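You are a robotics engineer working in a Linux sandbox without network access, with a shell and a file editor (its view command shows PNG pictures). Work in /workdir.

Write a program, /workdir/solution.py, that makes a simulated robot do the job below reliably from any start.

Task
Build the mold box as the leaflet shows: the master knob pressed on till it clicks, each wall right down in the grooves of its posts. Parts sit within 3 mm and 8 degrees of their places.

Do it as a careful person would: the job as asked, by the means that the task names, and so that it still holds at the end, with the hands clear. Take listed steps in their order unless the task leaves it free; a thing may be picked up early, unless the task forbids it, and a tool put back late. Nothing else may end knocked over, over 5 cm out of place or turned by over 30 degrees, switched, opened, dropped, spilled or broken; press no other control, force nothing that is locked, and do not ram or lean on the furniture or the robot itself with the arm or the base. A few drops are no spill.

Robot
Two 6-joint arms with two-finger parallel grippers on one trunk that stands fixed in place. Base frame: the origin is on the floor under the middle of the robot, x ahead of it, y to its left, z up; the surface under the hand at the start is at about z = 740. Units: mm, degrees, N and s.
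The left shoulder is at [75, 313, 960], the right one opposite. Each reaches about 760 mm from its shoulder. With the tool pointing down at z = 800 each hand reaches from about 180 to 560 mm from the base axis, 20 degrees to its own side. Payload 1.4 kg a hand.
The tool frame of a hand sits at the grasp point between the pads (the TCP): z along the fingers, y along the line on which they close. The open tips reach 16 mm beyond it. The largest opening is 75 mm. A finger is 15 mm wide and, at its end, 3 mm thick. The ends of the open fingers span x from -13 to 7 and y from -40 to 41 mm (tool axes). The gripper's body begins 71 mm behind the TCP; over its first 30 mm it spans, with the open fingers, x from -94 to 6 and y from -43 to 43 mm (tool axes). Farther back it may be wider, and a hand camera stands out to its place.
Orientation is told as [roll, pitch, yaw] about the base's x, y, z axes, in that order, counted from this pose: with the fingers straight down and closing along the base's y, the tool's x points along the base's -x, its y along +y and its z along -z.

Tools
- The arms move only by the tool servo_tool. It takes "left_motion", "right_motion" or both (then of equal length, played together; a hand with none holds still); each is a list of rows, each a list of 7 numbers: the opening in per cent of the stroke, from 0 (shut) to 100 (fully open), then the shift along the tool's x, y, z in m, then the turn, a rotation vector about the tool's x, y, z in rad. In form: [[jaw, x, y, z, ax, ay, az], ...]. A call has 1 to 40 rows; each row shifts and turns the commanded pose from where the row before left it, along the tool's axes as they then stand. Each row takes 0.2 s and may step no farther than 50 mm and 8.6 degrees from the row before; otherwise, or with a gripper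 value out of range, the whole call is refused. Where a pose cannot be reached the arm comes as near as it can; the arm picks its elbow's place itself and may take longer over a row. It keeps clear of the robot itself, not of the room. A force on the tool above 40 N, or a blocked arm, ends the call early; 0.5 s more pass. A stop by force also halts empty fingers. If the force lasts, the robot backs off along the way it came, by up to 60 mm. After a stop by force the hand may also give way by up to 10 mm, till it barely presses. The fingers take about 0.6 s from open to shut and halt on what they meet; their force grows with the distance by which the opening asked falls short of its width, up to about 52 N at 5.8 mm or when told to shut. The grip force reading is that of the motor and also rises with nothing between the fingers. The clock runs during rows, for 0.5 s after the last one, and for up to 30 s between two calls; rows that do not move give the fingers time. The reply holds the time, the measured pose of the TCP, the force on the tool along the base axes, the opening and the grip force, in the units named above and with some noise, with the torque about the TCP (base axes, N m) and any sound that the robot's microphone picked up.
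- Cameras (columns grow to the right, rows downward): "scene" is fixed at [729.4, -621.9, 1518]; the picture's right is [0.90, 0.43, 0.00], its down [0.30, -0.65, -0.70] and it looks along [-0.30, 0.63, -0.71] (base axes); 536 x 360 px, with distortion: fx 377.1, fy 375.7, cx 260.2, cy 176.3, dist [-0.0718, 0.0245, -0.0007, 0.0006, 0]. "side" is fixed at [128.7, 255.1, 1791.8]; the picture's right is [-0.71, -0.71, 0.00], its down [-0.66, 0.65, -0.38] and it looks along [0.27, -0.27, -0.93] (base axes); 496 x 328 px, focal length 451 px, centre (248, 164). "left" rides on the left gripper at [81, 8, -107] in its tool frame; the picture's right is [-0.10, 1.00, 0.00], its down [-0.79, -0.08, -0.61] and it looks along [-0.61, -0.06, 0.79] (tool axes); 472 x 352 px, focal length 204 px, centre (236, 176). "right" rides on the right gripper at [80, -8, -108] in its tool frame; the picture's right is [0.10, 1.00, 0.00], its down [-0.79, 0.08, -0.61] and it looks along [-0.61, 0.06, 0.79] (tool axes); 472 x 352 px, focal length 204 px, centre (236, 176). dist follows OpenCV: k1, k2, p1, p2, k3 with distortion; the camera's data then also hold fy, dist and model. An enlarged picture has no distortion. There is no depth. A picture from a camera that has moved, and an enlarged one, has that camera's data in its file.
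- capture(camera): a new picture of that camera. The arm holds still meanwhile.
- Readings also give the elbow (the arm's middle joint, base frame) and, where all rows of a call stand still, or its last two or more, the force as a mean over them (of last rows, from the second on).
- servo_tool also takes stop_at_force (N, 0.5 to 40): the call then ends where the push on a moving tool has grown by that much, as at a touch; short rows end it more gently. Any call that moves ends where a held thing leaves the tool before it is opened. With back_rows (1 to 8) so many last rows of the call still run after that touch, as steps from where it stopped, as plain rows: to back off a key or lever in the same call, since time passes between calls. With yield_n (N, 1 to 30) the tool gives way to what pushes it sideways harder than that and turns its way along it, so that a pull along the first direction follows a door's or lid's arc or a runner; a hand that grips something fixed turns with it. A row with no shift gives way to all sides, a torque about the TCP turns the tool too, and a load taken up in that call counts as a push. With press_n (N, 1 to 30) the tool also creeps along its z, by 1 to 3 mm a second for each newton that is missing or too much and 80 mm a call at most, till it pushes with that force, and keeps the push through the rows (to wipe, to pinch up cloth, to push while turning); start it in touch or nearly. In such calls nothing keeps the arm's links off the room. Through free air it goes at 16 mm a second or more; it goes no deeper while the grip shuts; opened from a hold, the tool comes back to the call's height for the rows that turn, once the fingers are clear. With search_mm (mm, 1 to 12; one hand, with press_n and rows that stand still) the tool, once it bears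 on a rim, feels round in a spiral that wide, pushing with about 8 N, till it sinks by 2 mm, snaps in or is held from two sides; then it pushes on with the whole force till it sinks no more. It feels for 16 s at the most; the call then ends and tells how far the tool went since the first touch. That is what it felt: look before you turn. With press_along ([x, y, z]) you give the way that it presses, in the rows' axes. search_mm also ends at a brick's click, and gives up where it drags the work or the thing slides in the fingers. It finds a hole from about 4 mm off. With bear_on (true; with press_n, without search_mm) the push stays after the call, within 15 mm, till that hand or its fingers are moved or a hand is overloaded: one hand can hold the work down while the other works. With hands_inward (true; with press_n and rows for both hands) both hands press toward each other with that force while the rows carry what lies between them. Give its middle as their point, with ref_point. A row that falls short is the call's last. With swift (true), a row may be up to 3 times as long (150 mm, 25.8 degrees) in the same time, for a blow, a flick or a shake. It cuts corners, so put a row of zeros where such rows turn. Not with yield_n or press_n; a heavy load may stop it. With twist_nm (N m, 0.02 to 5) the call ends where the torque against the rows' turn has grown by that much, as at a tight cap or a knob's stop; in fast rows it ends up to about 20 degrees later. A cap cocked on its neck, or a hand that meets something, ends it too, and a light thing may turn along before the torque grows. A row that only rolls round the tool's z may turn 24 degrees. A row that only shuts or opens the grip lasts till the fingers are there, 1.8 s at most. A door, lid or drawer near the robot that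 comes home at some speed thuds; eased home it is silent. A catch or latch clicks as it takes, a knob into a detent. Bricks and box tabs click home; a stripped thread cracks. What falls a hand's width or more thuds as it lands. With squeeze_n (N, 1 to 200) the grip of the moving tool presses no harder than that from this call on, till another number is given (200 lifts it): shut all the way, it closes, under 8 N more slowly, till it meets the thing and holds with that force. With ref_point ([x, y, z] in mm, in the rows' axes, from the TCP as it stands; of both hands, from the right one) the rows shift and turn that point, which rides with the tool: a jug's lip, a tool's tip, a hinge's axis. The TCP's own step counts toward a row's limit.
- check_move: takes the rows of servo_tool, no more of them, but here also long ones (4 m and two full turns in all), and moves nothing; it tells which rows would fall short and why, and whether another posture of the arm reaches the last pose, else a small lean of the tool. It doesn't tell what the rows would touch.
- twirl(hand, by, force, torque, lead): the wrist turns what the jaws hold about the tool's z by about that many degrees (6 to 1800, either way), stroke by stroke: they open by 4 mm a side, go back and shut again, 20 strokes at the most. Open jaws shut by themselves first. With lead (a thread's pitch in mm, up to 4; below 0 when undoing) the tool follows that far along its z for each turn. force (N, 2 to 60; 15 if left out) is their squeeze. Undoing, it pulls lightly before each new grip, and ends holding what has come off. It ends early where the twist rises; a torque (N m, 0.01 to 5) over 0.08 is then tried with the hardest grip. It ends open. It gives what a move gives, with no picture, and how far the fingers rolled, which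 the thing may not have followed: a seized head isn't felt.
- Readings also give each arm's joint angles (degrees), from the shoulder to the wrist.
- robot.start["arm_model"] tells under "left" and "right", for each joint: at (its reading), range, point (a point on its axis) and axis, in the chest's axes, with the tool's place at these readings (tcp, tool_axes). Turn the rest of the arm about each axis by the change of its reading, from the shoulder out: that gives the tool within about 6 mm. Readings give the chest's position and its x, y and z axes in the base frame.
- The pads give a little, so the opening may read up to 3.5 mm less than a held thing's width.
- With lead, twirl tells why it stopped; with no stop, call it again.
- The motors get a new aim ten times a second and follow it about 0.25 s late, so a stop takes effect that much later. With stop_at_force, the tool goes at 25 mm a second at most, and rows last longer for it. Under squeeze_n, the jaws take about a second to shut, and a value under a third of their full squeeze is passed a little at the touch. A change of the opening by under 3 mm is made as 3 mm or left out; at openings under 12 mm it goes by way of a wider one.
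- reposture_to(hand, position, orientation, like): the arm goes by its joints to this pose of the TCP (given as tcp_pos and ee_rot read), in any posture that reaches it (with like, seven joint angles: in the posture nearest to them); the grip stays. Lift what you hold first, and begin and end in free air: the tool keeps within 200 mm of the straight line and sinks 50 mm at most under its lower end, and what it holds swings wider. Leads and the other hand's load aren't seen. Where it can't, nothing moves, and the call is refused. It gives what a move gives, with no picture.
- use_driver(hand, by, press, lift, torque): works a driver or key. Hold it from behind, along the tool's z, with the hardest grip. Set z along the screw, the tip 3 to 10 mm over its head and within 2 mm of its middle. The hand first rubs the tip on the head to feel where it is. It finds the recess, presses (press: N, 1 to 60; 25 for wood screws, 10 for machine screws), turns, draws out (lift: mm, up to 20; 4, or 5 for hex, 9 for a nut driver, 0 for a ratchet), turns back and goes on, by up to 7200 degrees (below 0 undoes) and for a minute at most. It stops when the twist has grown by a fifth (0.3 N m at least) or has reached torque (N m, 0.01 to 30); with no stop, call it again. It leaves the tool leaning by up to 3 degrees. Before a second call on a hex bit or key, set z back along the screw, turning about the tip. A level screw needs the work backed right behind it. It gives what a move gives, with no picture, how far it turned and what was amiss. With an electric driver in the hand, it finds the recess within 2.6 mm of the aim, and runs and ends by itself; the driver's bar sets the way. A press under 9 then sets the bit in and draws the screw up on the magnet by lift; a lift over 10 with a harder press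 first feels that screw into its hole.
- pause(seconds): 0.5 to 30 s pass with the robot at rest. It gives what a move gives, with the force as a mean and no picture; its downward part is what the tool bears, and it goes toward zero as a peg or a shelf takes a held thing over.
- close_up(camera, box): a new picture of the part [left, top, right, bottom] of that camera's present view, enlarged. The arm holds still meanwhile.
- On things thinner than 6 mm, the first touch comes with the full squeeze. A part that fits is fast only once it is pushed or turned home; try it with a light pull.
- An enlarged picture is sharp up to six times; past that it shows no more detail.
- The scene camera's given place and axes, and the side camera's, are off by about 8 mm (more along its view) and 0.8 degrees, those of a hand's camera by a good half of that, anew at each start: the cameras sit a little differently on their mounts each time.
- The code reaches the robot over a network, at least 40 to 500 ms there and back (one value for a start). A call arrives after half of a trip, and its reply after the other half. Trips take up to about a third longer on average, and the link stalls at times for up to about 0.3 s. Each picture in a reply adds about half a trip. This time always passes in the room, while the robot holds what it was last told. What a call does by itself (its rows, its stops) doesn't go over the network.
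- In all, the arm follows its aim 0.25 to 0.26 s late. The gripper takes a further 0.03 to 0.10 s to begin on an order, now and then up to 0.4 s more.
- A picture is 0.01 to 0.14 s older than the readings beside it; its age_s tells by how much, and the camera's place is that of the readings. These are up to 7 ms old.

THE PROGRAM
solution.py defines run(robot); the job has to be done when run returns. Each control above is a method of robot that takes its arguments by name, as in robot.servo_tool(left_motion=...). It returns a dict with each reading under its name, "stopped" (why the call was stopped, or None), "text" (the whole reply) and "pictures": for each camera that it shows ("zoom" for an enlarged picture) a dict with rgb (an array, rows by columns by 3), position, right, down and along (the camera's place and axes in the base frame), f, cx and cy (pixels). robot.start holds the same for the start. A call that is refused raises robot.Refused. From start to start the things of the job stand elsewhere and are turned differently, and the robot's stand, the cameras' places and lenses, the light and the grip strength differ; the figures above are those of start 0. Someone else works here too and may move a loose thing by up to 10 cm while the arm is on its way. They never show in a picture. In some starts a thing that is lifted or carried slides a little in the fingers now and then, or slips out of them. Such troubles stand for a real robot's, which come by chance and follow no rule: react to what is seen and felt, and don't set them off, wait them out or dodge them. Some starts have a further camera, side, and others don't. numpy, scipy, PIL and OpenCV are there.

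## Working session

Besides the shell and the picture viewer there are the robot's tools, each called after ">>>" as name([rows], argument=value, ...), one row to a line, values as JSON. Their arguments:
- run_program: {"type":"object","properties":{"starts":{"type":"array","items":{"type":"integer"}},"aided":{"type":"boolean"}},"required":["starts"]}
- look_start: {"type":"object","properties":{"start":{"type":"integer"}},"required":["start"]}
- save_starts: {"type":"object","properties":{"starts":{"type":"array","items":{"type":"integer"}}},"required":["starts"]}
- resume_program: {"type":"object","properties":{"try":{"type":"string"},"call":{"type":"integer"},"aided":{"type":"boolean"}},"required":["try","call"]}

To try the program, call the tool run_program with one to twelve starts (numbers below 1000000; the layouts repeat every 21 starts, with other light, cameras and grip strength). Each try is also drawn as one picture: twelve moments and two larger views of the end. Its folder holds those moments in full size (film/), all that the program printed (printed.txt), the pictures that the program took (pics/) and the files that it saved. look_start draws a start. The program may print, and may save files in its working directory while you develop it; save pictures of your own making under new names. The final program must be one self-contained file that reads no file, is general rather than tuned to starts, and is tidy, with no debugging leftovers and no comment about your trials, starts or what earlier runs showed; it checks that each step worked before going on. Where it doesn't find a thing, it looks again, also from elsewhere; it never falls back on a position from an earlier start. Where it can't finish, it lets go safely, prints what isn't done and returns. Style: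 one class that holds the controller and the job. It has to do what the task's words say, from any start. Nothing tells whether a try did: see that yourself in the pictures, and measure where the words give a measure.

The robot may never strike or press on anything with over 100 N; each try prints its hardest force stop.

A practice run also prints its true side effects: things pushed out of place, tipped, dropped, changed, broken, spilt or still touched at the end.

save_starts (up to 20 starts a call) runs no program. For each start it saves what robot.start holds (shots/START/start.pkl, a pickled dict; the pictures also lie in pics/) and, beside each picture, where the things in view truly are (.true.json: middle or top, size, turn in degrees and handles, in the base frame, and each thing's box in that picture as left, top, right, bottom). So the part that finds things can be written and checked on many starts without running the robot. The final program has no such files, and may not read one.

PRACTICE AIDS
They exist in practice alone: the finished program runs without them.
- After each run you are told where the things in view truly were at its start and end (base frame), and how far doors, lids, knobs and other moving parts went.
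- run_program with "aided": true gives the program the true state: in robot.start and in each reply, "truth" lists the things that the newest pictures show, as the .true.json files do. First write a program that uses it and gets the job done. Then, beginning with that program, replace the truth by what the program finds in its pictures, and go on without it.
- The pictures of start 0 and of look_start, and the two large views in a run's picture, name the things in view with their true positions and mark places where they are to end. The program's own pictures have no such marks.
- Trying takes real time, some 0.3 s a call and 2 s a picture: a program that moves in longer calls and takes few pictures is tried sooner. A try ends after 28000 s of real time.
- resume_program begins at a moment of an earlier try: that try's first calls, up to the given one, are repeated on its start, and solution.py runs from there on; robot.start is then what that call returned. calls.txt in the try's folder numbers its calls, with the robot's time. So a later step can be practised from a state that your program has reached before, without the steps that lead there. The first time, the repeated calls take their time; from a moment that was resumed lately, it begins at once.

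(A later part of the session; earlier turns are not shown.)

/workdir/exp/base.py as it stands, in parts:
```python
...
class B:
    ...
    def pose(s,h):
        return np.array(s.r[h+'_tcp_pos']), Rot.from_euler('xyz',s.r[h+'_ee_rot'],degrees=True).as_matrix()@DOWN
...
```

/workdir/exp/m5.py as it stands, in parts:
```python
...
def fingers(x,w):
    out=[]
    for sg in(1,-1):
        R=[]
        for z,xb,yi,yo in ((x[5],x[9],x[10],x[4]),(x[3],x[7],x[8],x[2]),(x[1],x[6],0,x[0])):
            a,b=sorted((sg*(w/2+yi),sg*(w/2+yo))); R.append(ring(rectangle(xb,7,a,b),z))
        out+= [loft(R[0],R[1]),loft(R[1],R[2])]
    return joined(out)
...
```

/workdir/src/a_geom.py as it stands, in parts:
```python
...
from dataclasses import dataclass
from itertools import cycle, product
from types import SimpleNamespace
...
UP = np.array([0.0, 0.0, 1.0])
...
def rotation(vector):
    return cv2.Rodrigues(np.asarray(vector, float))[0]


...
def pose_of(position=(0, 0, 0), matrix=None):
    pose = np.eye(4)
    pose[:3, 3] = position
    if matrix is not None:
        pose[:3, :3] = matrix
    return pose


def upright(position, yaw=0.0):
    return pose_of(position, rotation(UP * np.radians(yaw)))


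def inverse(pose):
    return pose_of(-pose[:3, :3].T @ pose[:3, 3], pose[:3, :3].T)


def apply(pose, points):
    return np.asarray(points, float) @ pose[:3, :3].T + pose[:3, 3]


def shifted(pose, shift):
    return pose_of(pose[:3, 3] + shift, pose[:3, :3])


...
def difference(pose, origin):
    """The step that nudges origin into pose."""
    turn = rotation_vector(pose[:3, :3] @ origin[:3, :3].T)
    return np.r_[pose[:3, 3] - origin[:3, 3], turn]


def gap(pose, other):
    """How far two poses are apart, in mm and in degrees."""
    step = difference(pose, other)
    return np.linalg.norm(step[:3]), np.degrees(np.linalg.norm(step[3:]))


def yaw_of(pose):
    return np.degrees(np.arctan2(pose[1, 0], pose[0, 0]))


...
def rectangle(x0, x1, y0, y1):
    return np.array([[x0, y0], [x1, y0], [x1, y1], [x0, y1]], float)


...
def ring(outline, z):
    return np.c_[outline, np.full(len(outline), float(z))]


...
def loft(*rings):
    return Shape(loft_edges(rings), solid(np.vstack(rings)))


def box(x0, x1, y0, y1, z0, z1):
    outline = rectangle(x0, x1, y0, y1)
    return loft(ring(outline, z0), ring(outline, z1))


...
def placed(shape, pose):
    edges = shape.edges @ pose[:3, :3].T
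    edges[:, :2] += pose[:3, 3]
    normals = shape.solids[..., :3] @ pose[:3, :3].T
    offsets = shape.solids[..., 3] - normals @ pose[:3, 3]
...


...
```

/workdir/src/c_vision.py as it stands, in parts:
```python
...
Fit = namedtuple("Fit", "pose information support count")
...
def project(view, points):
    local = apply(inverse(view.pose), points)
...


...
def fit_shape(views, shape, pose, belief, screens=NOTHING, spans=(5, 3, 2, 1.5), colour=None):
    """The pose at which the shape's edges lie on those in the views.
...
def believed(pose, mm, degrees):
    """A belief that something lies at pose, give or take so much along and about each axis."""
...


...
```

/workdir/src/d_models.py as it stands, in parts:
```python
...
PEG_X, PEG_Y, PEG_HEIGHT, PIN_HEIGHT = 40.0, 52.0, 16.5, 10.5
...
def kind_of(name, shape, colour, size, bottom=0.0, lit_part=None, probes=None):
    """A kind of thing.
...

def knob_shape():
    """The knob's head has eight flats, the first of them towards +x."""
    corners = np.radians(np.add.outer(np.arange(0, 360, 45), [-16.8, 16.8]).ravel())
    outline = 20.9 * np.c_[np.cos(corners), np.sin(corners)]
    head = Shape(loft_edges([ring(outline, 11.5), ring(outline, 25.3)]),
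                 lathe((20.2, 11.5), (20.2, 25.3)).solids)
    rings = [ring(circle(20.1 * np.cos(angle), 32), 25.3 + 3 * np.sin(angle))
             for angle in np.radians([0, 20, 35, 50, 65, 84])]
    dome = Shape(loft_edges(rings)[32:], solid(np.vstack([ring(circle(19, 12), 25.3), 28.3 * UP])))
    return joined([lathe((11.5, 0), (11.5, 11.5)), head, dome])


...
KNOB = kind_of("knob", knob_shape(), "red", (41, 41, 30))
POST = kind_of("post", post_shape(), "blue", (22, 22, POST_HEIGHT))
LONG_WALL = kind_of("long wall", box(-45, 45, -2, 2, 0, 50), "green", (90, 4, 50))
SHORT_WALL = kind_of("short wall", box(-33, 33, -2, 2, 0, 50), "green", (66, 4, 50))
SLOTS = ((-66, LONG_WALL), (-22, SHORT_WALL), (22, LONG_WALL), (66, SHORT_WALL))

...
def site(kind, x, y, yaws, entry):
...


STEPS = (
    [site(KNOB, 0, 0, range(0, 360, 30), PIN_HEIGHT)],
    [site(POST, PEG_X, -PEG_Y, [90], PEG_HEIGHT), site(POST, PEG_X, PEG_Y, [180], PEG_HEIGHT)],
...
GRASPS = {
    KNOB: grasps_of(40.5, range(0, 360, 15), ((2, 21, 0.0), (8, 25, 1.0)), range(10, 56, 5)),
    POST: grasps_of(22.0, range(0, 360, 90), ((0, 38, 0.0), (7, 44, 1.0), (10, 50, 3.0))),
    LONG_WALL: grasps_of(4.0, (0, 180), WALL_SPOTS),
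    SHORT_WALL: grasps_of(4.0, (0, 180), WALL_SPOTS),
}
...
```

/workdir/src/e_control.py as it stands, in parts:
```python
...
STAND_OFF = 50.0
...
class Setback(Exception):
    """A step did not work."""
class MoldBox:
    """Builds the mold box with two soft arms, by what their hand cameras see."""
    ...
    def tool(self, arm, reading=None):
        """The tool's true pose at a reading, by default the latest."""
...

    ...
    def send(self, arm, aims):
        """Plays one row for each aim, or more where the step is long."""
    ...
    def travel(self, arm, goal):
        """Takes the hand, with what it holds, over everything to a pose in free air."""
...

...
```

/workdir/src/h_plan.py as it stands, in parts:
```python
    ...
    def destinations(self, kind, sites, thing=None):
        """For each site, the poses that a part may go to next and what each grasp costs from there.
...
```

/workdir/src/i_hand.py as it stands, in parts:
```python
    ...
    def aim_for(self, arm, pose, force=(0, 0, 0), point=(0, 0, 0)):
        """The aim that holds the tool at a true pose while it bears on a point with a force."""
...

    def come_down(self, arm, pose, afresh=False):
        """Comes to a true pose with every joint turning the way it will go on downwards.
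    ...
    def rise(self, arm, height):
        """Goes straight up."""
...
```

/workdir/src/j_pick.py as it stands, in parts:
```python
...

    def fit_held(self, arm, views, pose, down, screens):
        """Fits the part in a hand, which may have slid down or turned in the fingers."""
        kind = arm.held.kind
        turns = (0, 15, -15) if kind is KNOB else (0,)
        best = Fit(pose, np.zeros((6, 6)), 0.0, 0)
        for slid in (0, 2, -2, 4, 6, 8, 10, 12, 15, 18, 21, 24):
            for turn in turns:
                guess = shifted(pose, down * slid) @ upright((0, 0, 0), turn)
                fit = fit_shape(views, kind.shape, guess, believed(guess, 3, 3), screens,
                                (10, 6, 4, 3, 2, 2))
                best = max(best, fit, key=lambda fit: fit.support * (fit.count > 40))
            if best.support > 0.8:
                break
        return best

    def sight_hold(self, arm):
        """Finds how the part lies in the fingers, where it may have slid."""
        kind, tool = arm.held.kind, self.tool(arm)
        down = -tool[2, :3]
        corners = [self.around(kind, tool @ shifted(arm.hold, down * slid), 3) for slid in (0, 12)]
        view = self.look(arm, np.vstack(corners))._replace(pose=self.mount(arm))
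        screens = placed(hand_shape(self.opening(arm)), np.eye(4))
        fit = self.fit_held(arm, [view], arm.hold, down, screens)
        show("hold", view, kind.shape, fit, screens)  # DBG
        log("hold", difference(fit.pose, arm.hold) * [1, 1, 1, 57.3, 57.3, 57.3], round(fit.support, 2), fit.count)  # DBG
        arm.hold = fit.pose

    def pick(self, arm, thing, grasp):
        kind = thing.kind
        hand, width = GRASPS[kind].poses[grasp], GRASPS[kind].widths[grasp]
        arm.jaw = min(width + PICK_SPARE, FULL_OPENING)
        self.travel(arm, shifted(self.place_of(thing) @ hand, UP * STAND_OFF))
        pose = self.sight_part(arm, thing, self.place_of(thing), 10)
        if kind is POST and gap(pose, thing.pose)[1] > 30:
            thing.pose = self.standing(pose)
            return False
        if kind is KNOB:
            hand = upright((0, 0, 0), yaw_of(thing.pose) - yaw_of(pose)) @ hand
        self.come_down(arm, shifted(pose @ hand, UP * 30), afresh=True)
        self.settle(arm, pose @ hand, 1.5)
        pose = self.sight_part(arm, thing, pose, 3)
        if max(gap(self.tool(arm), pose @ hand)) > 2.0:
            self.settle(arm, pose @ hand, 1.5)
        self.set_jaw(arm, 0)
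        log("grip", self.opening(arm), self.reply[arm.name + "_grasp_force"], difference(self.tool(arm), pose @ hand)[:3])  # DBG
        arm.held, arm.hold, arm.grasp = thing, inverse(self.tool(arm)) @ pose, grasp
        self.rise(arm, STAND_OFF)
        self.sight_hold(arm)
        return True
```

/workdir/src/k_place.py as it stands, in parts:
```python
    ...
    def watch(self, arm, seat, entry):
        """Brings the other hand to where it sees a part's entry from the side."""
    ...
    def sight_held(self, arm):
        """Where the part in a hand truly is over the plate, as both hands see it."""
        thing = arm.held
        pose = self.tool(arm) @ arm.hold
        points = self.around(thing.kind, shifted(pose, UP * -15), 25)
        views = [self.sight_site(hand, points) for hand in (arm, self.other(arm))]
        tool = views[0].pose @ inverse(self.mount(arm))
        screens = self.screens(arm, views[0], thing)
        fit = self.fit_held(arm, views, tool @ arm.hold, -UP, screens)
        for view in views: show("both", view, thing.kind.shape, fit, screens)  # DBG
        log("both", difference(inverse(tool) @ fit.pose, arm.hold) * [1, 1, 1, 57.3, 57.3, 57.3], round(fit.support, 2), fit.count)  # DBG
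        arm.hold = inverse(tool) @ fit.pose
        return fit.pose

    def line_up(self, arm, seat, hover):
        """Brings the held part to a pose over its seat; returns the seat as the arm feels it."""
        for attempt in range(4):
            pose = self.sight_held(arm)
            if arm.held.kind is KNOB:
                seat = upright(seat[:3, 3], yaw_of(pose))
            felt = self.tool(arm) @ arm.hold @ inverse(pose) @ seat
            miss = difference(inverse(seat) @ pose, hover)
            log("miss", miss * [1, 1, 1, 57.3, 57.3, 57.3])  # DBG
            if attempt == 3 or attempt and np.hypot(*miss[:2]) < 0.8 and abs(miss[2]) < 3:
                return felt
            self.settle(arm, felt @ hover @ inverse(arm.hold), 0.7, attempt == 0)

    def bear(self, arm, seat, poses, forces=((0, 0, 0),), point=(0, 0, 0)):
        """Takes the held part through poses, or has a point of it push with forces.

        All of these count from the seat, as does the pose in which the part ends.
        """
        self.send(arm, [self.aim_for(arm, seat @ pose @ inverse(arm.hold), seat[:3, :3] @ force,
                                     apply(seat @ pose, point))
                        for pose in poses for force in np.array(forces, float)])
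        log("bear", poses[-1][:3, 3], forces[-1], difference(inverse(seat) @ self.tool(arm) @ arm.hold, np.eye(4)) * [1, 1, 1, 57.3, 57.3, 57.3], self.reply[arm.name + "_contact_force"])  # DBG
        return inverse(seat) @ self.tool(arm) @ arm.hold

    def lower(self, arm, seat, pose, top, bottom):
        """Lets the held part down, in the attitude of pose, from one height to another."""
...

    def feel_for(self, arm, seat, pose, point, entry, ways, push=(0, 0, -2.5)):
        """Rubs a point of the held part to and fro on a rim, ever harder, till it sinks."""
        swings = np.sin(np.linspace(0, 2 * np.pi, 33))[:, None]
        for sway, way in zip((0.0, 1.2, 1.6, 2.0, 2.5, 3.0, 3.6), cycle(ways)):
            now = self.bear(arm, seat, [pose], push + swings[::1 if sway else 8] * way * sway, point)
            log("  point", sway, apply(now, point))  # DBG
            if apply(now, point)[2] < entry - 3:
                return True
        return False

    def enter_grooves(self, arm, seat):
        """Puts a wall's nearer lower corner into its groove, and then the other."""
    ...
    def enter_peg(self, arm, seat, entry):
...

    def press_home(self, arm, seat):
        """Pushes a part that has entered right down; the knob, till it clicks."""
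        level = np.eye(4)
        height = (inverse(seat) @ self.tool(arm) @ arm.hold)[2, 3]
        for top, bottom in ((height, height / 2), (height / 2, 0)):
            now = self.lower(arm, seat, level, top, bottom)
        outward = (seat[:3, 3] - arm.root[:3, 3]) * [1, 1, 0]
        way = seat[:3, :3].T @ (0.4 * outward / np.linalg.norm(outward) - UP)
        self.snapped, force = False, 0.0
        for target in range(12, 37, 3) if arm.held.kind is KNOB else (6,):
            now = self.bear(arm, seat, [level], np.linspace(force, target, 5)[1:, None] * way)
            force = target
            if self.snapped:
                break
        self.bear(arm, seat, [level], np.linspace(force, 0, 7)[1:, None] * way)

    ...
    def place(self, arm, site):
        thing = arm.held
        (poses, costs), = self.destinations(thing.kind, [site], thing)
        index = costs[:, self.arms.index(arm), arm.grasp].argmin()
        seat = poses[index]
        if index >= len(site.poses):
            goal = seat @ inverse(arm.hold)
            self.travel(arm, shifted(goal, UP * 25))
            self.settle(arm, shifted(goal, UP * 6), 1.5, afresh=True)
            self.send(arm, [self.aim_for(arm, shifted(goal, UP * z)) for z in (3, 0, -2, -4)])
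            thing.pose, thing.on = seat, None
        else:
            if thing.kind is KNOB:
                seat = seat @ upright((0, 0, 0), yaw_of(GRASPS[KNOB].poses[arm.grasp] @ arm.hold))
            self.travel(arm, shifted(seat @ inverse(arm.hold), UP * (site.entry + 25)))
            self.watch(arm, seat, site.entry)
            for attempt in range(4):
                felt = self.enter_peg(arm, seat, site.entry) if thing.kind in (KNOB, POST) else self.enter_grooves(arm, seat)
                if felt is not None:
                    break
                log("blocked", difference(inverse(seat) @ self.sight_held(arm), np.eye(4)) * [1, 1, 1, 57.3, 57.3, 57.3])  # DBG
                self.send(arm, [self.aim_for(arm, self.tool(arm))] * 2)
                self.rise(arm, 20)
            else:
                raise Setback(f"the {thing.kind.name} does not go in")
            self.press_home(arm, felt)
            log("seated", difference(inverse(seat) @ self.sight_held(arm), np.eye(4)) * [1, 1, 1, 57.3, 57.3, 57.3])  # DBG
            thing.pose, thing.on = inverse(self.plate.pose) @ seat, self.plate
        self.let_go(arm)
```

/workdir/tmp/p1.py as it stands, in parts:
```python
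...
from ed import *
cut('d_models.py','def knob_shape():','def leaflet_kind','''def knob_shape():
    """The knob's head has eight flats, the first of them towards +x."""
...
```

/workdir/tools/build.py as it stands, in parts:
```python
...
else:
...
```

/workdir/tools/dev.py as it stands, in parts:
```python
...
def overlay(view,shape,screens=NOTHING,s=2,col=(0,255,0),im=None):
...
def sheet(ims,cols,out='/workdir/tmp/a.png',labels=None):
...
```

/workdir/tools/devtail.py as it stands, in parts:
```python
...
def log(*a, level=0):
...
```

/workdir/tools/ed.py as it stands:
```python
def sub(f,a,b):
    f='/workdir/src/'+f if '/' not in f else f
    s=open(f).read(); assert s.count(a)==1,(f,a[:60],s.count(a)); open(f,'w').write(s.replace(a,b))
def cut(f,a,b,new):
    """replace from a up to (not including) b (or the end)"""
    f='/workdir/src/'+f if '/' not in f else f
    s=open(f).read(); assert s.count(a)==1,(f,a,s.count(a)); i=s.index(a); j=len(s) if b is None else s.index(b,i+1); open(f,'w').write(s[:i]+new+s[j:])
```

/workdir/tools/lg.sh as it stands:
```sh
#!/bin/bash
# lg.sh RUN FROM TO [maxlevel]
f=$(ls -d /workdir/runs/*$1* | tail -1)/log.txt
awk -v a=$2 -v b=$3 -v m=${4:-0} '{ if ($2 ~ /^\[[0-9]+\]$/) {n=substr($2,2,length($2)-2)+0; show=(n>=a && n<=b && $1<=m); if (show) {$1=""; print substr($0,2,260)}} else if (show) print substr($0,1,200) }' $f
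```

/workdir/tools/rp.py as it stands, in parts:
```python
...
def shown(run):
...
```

View /workdir/tmp/a.png

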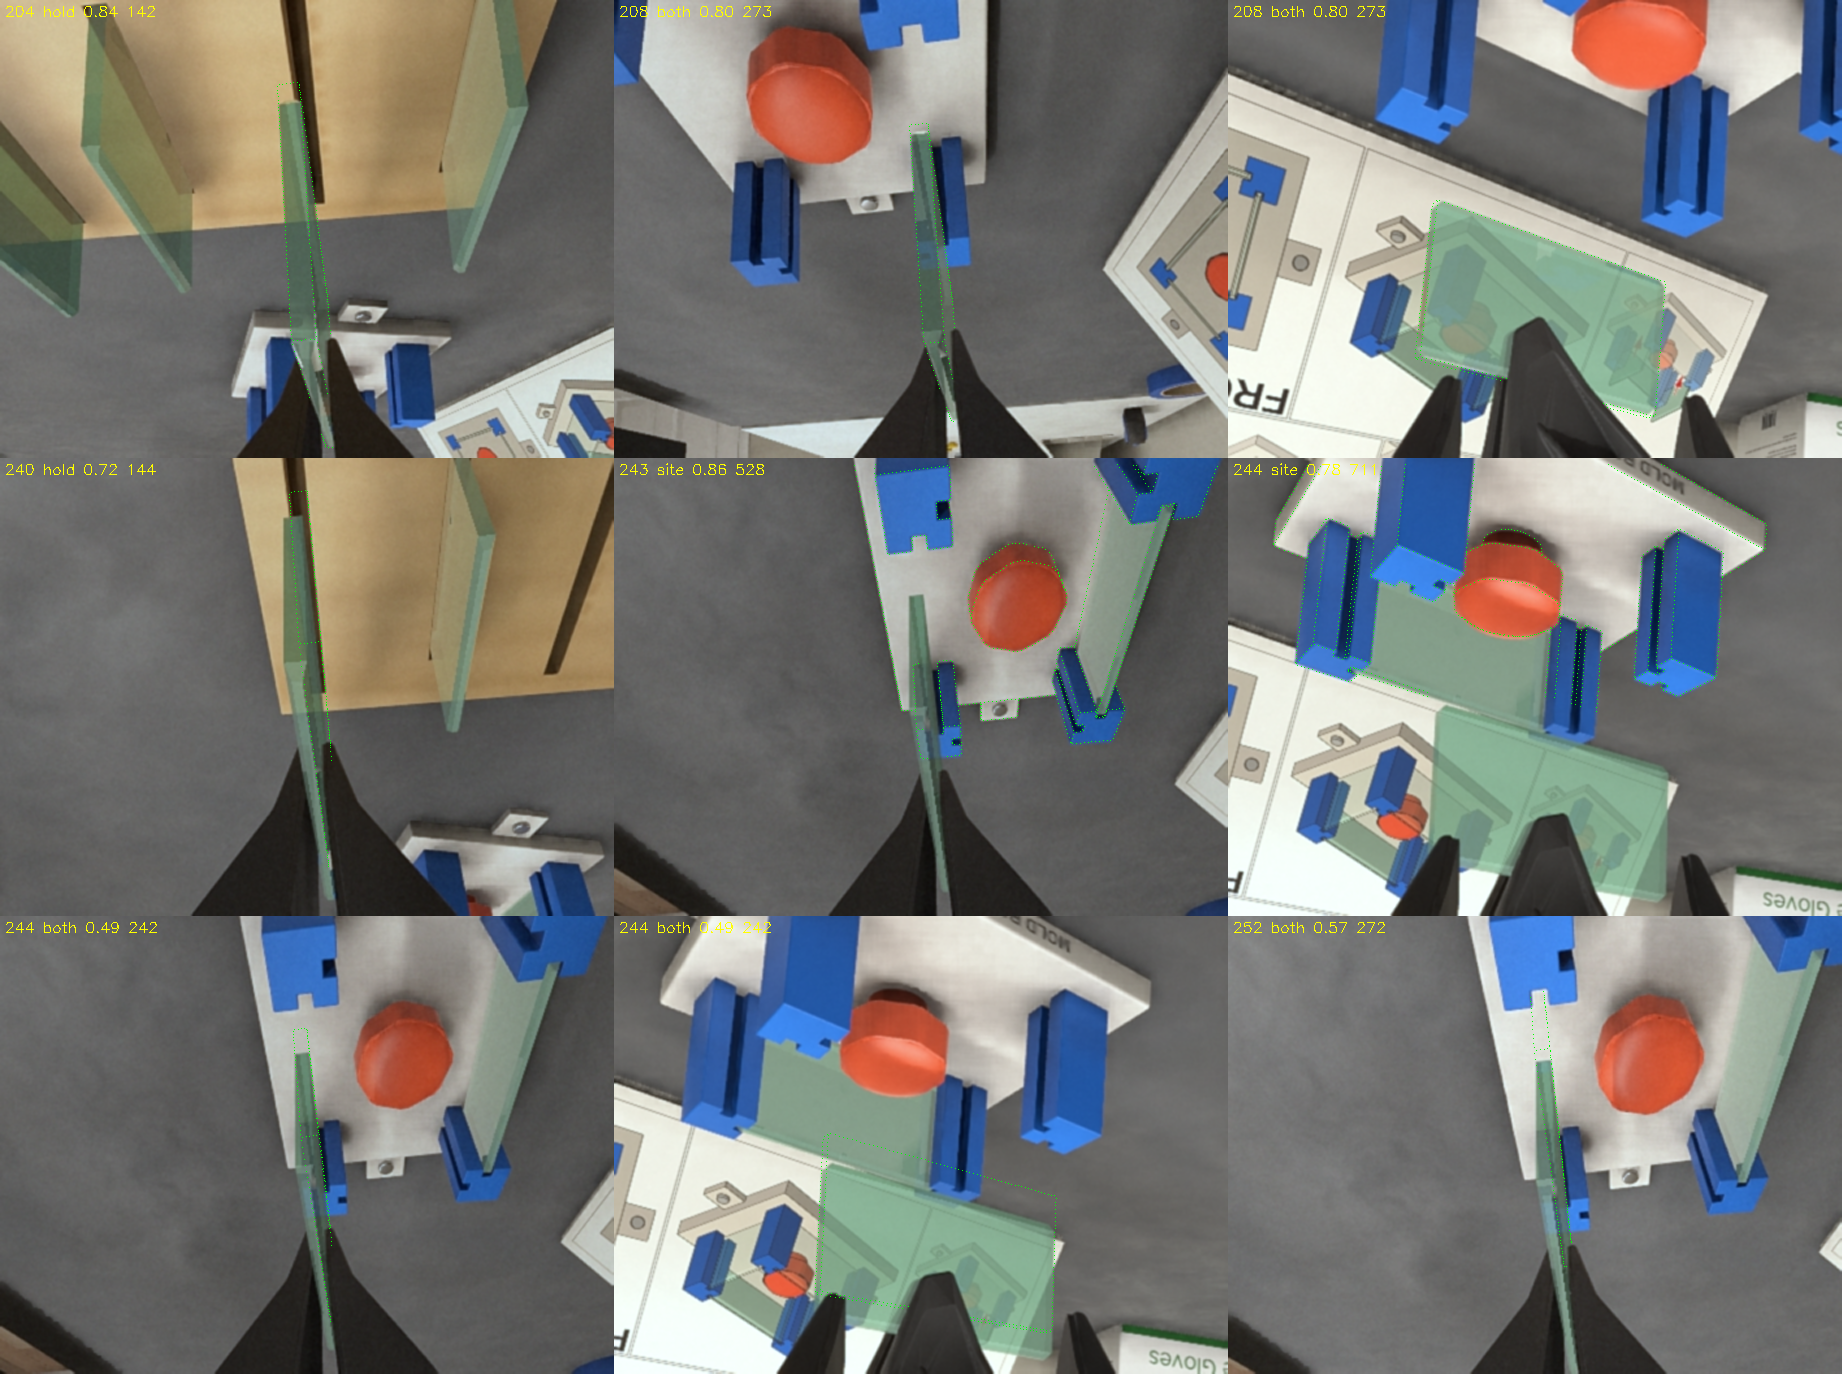

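```bash
cd /workdir && tools/lg.sh 022 0 194 0 | grep  "miss\|point\|seated\|remark\|SETB\|plan\|both\|grip\|watch\|hold" | cut -c1-110 | head -90; python3 - <<'E'
import sys; sys.path.insert(0,'/workdir/tools')
from rp import *
sh=[x for x in shown('022') if x[0] in (218,290) and x[1]=='both']
ims=[]
for i,n,v,s,f,scr in sh[1::2]:
    h=45 if i==218 else 33
    for c in ((h,0,0),(-h,0,0),(h,0,50)):
        px=project(v,apply(f.pose,c)); r=30; x,y=map(int,px)
        im=overlay(v,placed(s,f.pose),scr,s=8)
        im=cv2.copyMakeBorder(im,400,400,400,400,0)[y*8+400-r*8:y*8+400+r*8,x*8+400-r*8:x*8+400+r*8]
        ims.append(im); print(v.f/np.linalg.norm(f.pose[:3,3]-v.pose[:3,3])*8)
sheet(ims,3)
E
```

```text
[0] checkpoint 56
[0] plan knob 1.09 right 33
[8] grip 39.9 51.8 [-1.83 -0.02 -4.98]
[10] hold [ 2.16 0.58 4.09 0.5 -0.1 1.1 ] 0.83 195
[10] checkpoint 66
[11] watch 5 0.61
[14] both [-0.45 -0.97 0.5 2.23 -0.03 -0.83] 0.82 185
[14] miss [-1.74 -2.04 15.52 -2.64 -0.38 -0.01]
[19] both [ 0.12 0.31 -0.09 -0.1 0.23 0.68] 0.77 182
[19] miss [-1.24 -0.94 -2.53 0.32 0.53 -0. ]
[22] both [ 0.04 -0.07 -0.06 -0.04 -0.09 0.21] 0.81 182
[22] miss [-0.7 -0.72 -0.91 0.17 0.14 -0. ]
[27] both [ 0.02 -0.15 0.04 -0.05 -0.01 -0.22] 0.82 181
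[27] miss [-0.12 1.13 -0.32 0.02 -0.12 0. ]
[29] point 0.0 [1.79 1.05 9.12]
[30] point 1.2 [1.13 1.98 8.89]
[31] point 1.6 [-0.82 0.72 9.06]
[32] point 2.0 [ 0.04 -1.04 1.37]
[40] remark ['heard: snap']
[43] both [-0.72 0.22 0.11 -0.39 -1.83 0.28] 0.74 177
[43] seated [ 0.74 -0.23 0.33 -0.16 -1.85 -0.34]
[46] checkpoint 102
[46] plan post 0.2 left 118
[54] grip 21.2 52.0 [ 0.39 -0.35 2.12]
[56] hold [-0.05 0.37 -0. -0.44 0.01 -0.72] 0.89 303
[56] checkpoint 112
[57] watch 3 0.85
[60] both [ 0.64 0.06 -1. -0.13 -0.37 -0.43] 0.91 280
[60] miss [ 2.94 4.12 23.65 0.11 0.25 -0.36]
[65] both [-0.07 -0.02 0.06 -0. -0.04 -0.03] 0.92 288
[65] miss [-0.15 0.01 0.77 0.03 0.15 -0.19]
[67] point 0.0 [ 1. -0.2 11.34]
[73] both [-0.13 0.01 0.24 -0.06 0.03 0.04] 0.9 280
[73] seated [-0.04 -0.34 0.86 0.08 -0.36 0.37]
[76] checkpoint 132
[76] plan post 0.43 right 172
[79] checkpoint 135
[79] plan post 0.43 right 172
[85] grip 21.0 51.6 [ 0.45 -0.94 -0.56]
[87] hold [ 0.1 -1.34 1.28 0.41 -1. 1.08] 0.88 310
[87] checkpoint 143
[88] watch 2 0.77
[91] both [ 0.27 1.02 -0.34 -2.93 0.15 -5.08] 0.81 350
[91] miss [ 5.81 1.58 23.39 -0.6 0.03 6.32]
[96] both [ 0. -0.59 -0.07 1.78 -0.2 2.95] 0.98 374
[96] miss [-3.48 0.38 -0.74 0.13 0.14 -3.54]
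[99] both [ 0.14 -0.04 -0.51 0.05 0.16 0.07] 0.94 371
[99] miss [-1.01 1.58 -3.71 0.41 0.24 -0.13]
[102] both [ 0.05 0.04 -0.07 -0.08 0.04 -0.02] 0.95 372
[102] miss [ 0.12 -0.95 1.71 -0.35 -0.12 0.13]
[104] point 0.0 [ 0.05 0.22 14.76]
[105] point 1.2 [-1.07 -0.28 4.6 ]
[111] both [-0.33 -0. 0.42 0.04 -0.12 0.19] 0.96 358
[111] seated [ 0.25 -0.15 0.93 -0.19 0.03 0.38]
[114] checkpoint 170
[114] plan post 0.05 left 9
[122] grip 21.4 51.9 [ 0.16 0.39 -1.8 ]
[124] hold [0.01 0.11 0.28 0.26 0.13 0.26] 0.92 188
[124] checkpoint 180
[125] watch 6 0.46
[128] both [ 0.29 0.18 -1.31 -0.37 -0.94 -0.58] 0.79 204
[128] miss [-1.88 -0.34 19.3 -0.44 -0.38 0.88]
[133] both [-0.04 0.06 -0.1 -0.1 -0.11 -0.19] 0.84 197
[133] miss [ 0.2 -0.46 -0.65 -0.15 -0.05 0.11]
[140] both [0.69 0.03 0.23 0.03 1.12 0.42] 0.92 193
[140] seated [-0.83 0.22 1.14 0.14 1.09 -0.1 ]
[143] checkpoint 199
[143] plan post 1.0 right 26
[146] checkpoint 202
[146] plan post 3.07 right 171
[152] SETBACK the right hand met something
[153] checkpoint 209
[153] plan post 3.07 right 171
[155] SETBACK the post is not where it was
[160] checkpoint 216
[160] plan post 2.41 right 61
[163] checkpoint 219
[163] plan post 1.09 right 26
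[170] grip 21.4 51.9 [-0.56 0.85 -1.55]
[172] hold [ 0.27 0.54 0.17 0.25 0.7 -0.41] 0.95 146
[172] checkpoint 228
[173] watch 2 0.79
[176] both [ 0.23 0.46 1.56 -0.91 -2.19 -0.38] 0.9 211
[176] miss [-1.77 0.07 15.38 0.15 -1.45 0.89]
[181] both [-0.08 0.12 0.08 -0.29 0.05 -0.47] 0.91 208
[181] miss [ 0.66 -1.12 0.57 -0.12 -0.06 0.49]
[184] both [ 0.08 0.01 0.08 0.03 0.16 -0.07] 0.93 210
[184] miss [ 0.07 0.38 -0.84 0.18 0.03 0.04]
[191] both [-0.19 -0.08 0.02 0.2 -0.22 0.3 ] 0.94 198
[191] seated [ 0.1 0.28 1.29 -0.21 -0.04 -0.09]
17.436812333168696
17.436812333168696
17.436812333168696
19.948207706753834
19.948207706753834
19.948207706753834
```

View /workdir/tmp/a.png

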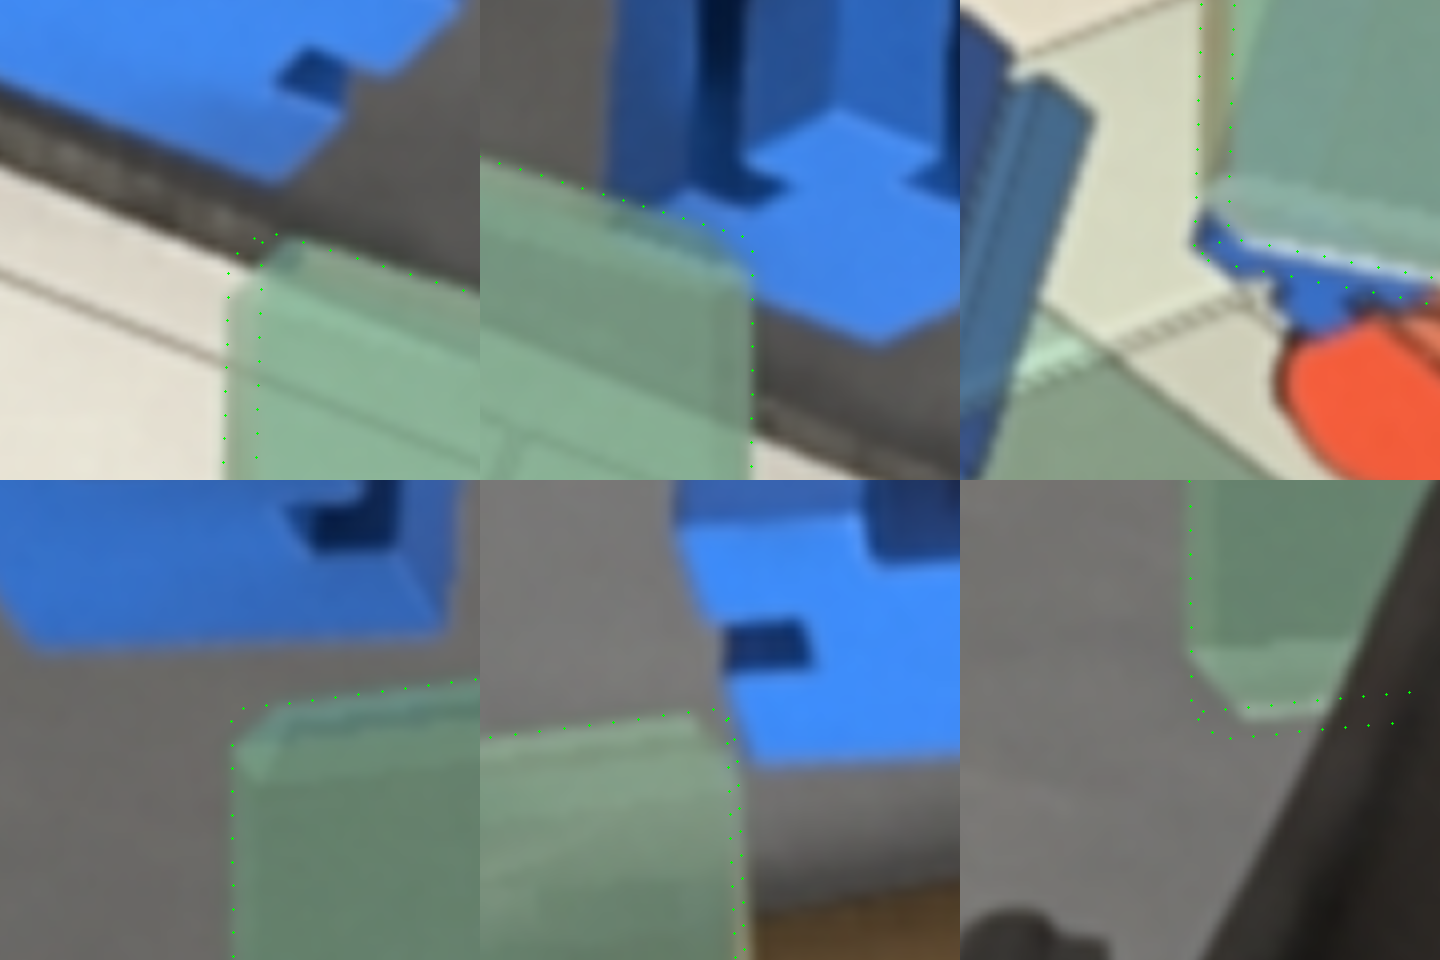

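```bash
cd /workdir && python3 - <<'E'
import sys; sys.path.insert(0,'tools')
from ed import *
sub('d_models.py','''LONG_WALL = kind_of("long wall", box(-45, 45, -2, 2, 0, 50), "green", (90, 4, 50))
SHORT_WALL = kind_of("short wall", box(-33, 33, -2, 2, 0, 50), "green", (66, 4, 50))
''','''LONG_WALL = kind_of("long wall", wall_shape(45), "green", (90, 4, 50))
SHORT_WALL = kind_of("short wall", wall_shape(33), "green", (66, 4, 50))
WALLS = (LONG_WALL, SHORT_WALL)
''')
sub('d_models.py','def knob_shape():','''def wall_shape(half):
    """A wall tapers towards its lower and its upper edge."""
    full, edge = rectangle(-half, half, -2, 2), rectangle(2 - half, half - 2, -0.9, 0.9)
    return loft(ring(edge, 0), ring(full, 3), ring(full, 47), ring(edge, 50))


def knob_shape():''')
sub('d_models.py','range(0, 360, 30), PIN_HEIGHT)]','range(0, 360, 30), PIN_HEIGHT - 1.5)]')
cut('j_pick.py','    def fit_held(','    def sight_hold(','''    def fit_held(self, arm, views, tool, down, screens):
        """Fits the part in a hand, which may have slid down or swung in the fingers."""
        kind, pose = arm.held.kind, tool @ arm.hold
        best = Fit(pose, np.zeros((6, 6)), 0.0, 0)
        for swing, slid in product((0, 7, -7, 14, -14), (0, 3, -3, 6, 9, 12, 15, 18, 22, -7)):
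            swung = tool @ pose_of(matrix=rotation([0, np.radians(swing), 0])) @ arm.hold
            for turn in (0, 15, -15) if kind is KNOB else (0,):
                guess = shifted(swung, down * slid) @ upright((0, 0, 0), turn)
                fit = fit_shape(views, kind.shape, guess, believed(guess, 3, 3), screens,
                                (10, 6, 4, 3, 2, 2))
                best = max(best, fit, key=lambda fit: fit.support * (fit.count > 40))
            if best.support > 0.78:
                break
        return best

''')
sub('j_pick.py','self.fit_held(arm, [view], arm.hold, down, screens)','self.fit_held(arm, [view], np.eye(4), down, screens)')
sub('j_pick.py','''        self.rise(arm, STAND_OFF)
        self.sight_hold(arm)
''','''        self.rise(arm, STAND_OFF)
''')
sub('k_place.py','self.fit_held(arm, views, tool @ arm.hold, -UP, screens)','self.fit_held(arm, views, tool, -UP, screens)')
sub('k_place.py','''        arm.hold = inverse(tool) @ fit.pose
''','''        if fit.support < 0.62:
            raise Setback(f"the {thing.kind.name} in the hand is not seen well")
        arm.hold = inverse(tool) @ fit.pose
''')
cut('k_place.py','    def line_up(','    def bear(','''    def feel_seat(self, arm, seat):
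        """The seat, where the readings of the arm that holds its part would have it."""
        pose = self.sight_held(arm)
        if arm.held.kind is KNOB:
            seat = upright(seat[:3, 3], yaw_of(pose))
        log("over", difference(inverse(seat) @ pose, np.eye(4)) * [1, 1, 1, 57.3, 57.3, 57.3])  # DBG
        return self.tool(arm) @ arm.hold @ inverse(pose) @ seat

    def line_up(self, arm, seat, height):
        """Brings the held part to a height over its seat; returns the seat as the arm feels it."""
        felt = self.feel_seat(arm, seat)
        for attempt in range(3):
            goal = shifted(felt, UP * height) @ inverse(arm.hold)
            self.come_down(arm, goal, afresh=attempt == 0)
            self.come_down(arm, goal)
            felt = self.feel_seat(arm, seat)
            if max(gap(shifted(felt, UP * height) @ inverse(arm.hold), goal)) < 2:
                break
        self.come_down(arm, shifted(felt, UP * height) @ inverse(arm.hold))
        return felt

''')
cut('k_place.py','    def feel_for(','    def press_home','''    def enter(self, arm, seat, entry):
        """Lets the part down onto its rim, and slides it about there till it sinks."""
        now = self.lower(arm, seat, np.eye(4), entry + 5, entry - 4)
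        free = np.array([arm.held.kind not in WALLS, 1, 0])
        push, swell = 0.0, np.sin(np.linspace(0, np.pi, 13))[1:, None]
        for attempt in range(12):
            if now[2, 3] < entry - 3.5 or np.hypot(*now[:2, 3]) > 7:
                break
            target = np.array([np.cos(2.4 * attempt), np.sin(2.4 * attempt), 0]) * attempt / 10
            way = (target - now[:3, 3]) * free
            distance, before = np.linalg.norm(way), now
            now = self.bear(arm, seat, [pose_of(target * free + UP * (entry - 1))],
                            swell * way / distance * push - 2.5 * UP)
            short = (now - before)[:3, 3] @ way / distance < distance + 0.5
            push = max(push + (0.3 if short else -0.15), 1.0)
        return now[2, 3] < entry - 3.5 and np.hypot(*now[:2, 3]) < 7

''')
sub('k_place.py','''                felt = self.enter_peg(arm, seat, site.entry) if thing.kind in (KNOB, POST) else self.enter_grooves(arm, seat)
                if felt is not None:
''','''                felt = self.line_up(arm, seat, site.entry + 5)
                if self.enter(arm, felt, site.entry):
''')
sub('a_geom.py','from itertools import cycle, product','from itertools import product')
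E
cat > exp/x4.py <<'E'
def _build(self):
    arm=[a for a in self.arms if a.held][0]; site=arm.site; thing=arm.held; rng=np.random.default_rng(1)
    (poses, costs), = self.destinations(thing.kind, [site], thing)
    seat = poses[costs[:, self.arms.index(arm), arm.grasp].argmin()]
    if thing.kind is KNOB: seat = seat @ upright((0, 0, 0), yaw_of(GRASPS[KNOB].poses[arm.grasp] @ arm.hold))
    self.travel(arm, shifted(seat @ inverse(arm.hold), UP * (site.entry + 25)))
    self.watch(arm, seat, site.entry)
    for k in range(10):
        if k%5==0: felt = self.line_up(arm, seat, site.entry + 5); lead=arm.lead.copy()
        else:
            arm.lead=lead.copy(); self.come_down(arm, shifted(felt, UP * (site.entry+5)) @ inverse(arm.hold)); self.come_down(arm, shifted(felt, UP * (site.entry+5)) @ inverse(arm.hold)); lead=arm.lead.copy()
        n=len(_CALLS)
        off=np.r_[rng.normal(0,.7,2),0]*(k%5>1)
        ok=self.enter(arm, shifted(felt,felt[:3,:3]@off), site.entry)
        log('TRIAL',k,off[:2],ok,len(_CALLS)-n)
        self.send(arm, [self.aim_for(arm, self.tool(arm))] * 2)
        self.rise(arm, 25)
MoldBox.build=_build
E
grep checkpoint runs/022_start0/log.txt | tr '\n' ' '; python3 tools/build.py exp/x4.py resume=022:66
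```

```text
0 [0] checkpoint 56 0 [10] checkpoint 66 0 [46] checkpoint 102 0 [56] checkpoint 112 0 [76] checkpoint 132 0 [79] checkpoint 135 0 [87] checkpoint 143 0 [114] checkpoint 170 0 [124] checkpoint 180 0 [143] checkpoint 199 0 [146] checkpoint 202 0 [153] checkpoint 209 0 [160] checkpoint 216 0 [163] checkpoint 219 0 [172] checkpoint 228 0 [194] checkpoint 250 0 [204] checkpoint 260 0 [231] checkpoint 287 0 [240] checkpoint 296 0 [268] checkpoint 324 0 [278] checkpoint 334 0 [301] checkpoint 357 0 [311] checkpoint 367 1637 lines
```

>>> resume_program(try="022_start0", call=66)

```text
start 0: the program ran to its end; ended at 118 s after 0 calls; force stops 0; side effects: mb master is still touched; picture: runs/023_start0/film.png
truly, at the start (base frame, mm): corner post middle [370.0, -3.0, 765.0], turned 109.0 degrees; corner post middle [462.0, -73.0, 765.0], turned -79.0 degrees; corner post middle [415.0, -132.0, 765.0], turned 91.0 degrees; corner post middle [613.0, -291.0, 765.0], turned 82.0 degrees; long mold wall middle [367.0, 267.0, 769.0], turned -72.0 degrees; short mold wall middle [409.0, 281.0, 769.0], turned -72.0 degrees; long mold wall middle [451.0, 294.0, 769.0], turned -72.0 degrees; short mold wall middle [493.0, 307.0, 769.0], turned -72.0 degrees; master knob middle [618.0, -132.0, 755.0], turned 66.0 degrees; wall holder middle [430.0, 287.0, 748.0], turned -72.0 degrees
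truly, at the end (base frame, mm): corner post middle [370.0, -3.0, 765.0], turned 109.0 degrees; corner post middle [462.0, -73.0, 765.0], turned -79.0 degrees; corner post middle [415.0, -132.0, 765.0], turned 91.0 degrees; corner post middle [613.0, -291.0, 765.0], turned 82.0 degrees; long mold wall middle [367.0, 267.0, 769.0], turned -72.0 degrees; short mold wall middle [409.0, 281.0, 769.0], turned -72.0 degrees; long mold wall middle [451.0, 294.0, 769.0], turned -72.0 degrees; short mold wall middle [493.0, 307.0, 769.0], turned -72.0 degrees; master knob middle [616.0, -130.0, 803.0], turned 66.0 degrees; leaflet middle [778.0, 65.0, 873.0], turned -94.0 degrees; wall holder middle [430.0, 287.0, 748.0], turned -72.0 degrees; masking tape middle [874.0, -480.0, 752.0], turned -101.0 degrees
EXC ": list, "@tuple": tuple, "@set": set}[x[0]](_unpack(v, things) for v in x[1])
           ~~~~~~~~~~~~~~~~~~~~~~~~~~~~~~~~~~~~~~~~~~~~~^^^^^^
KeyError: '@Site'
```

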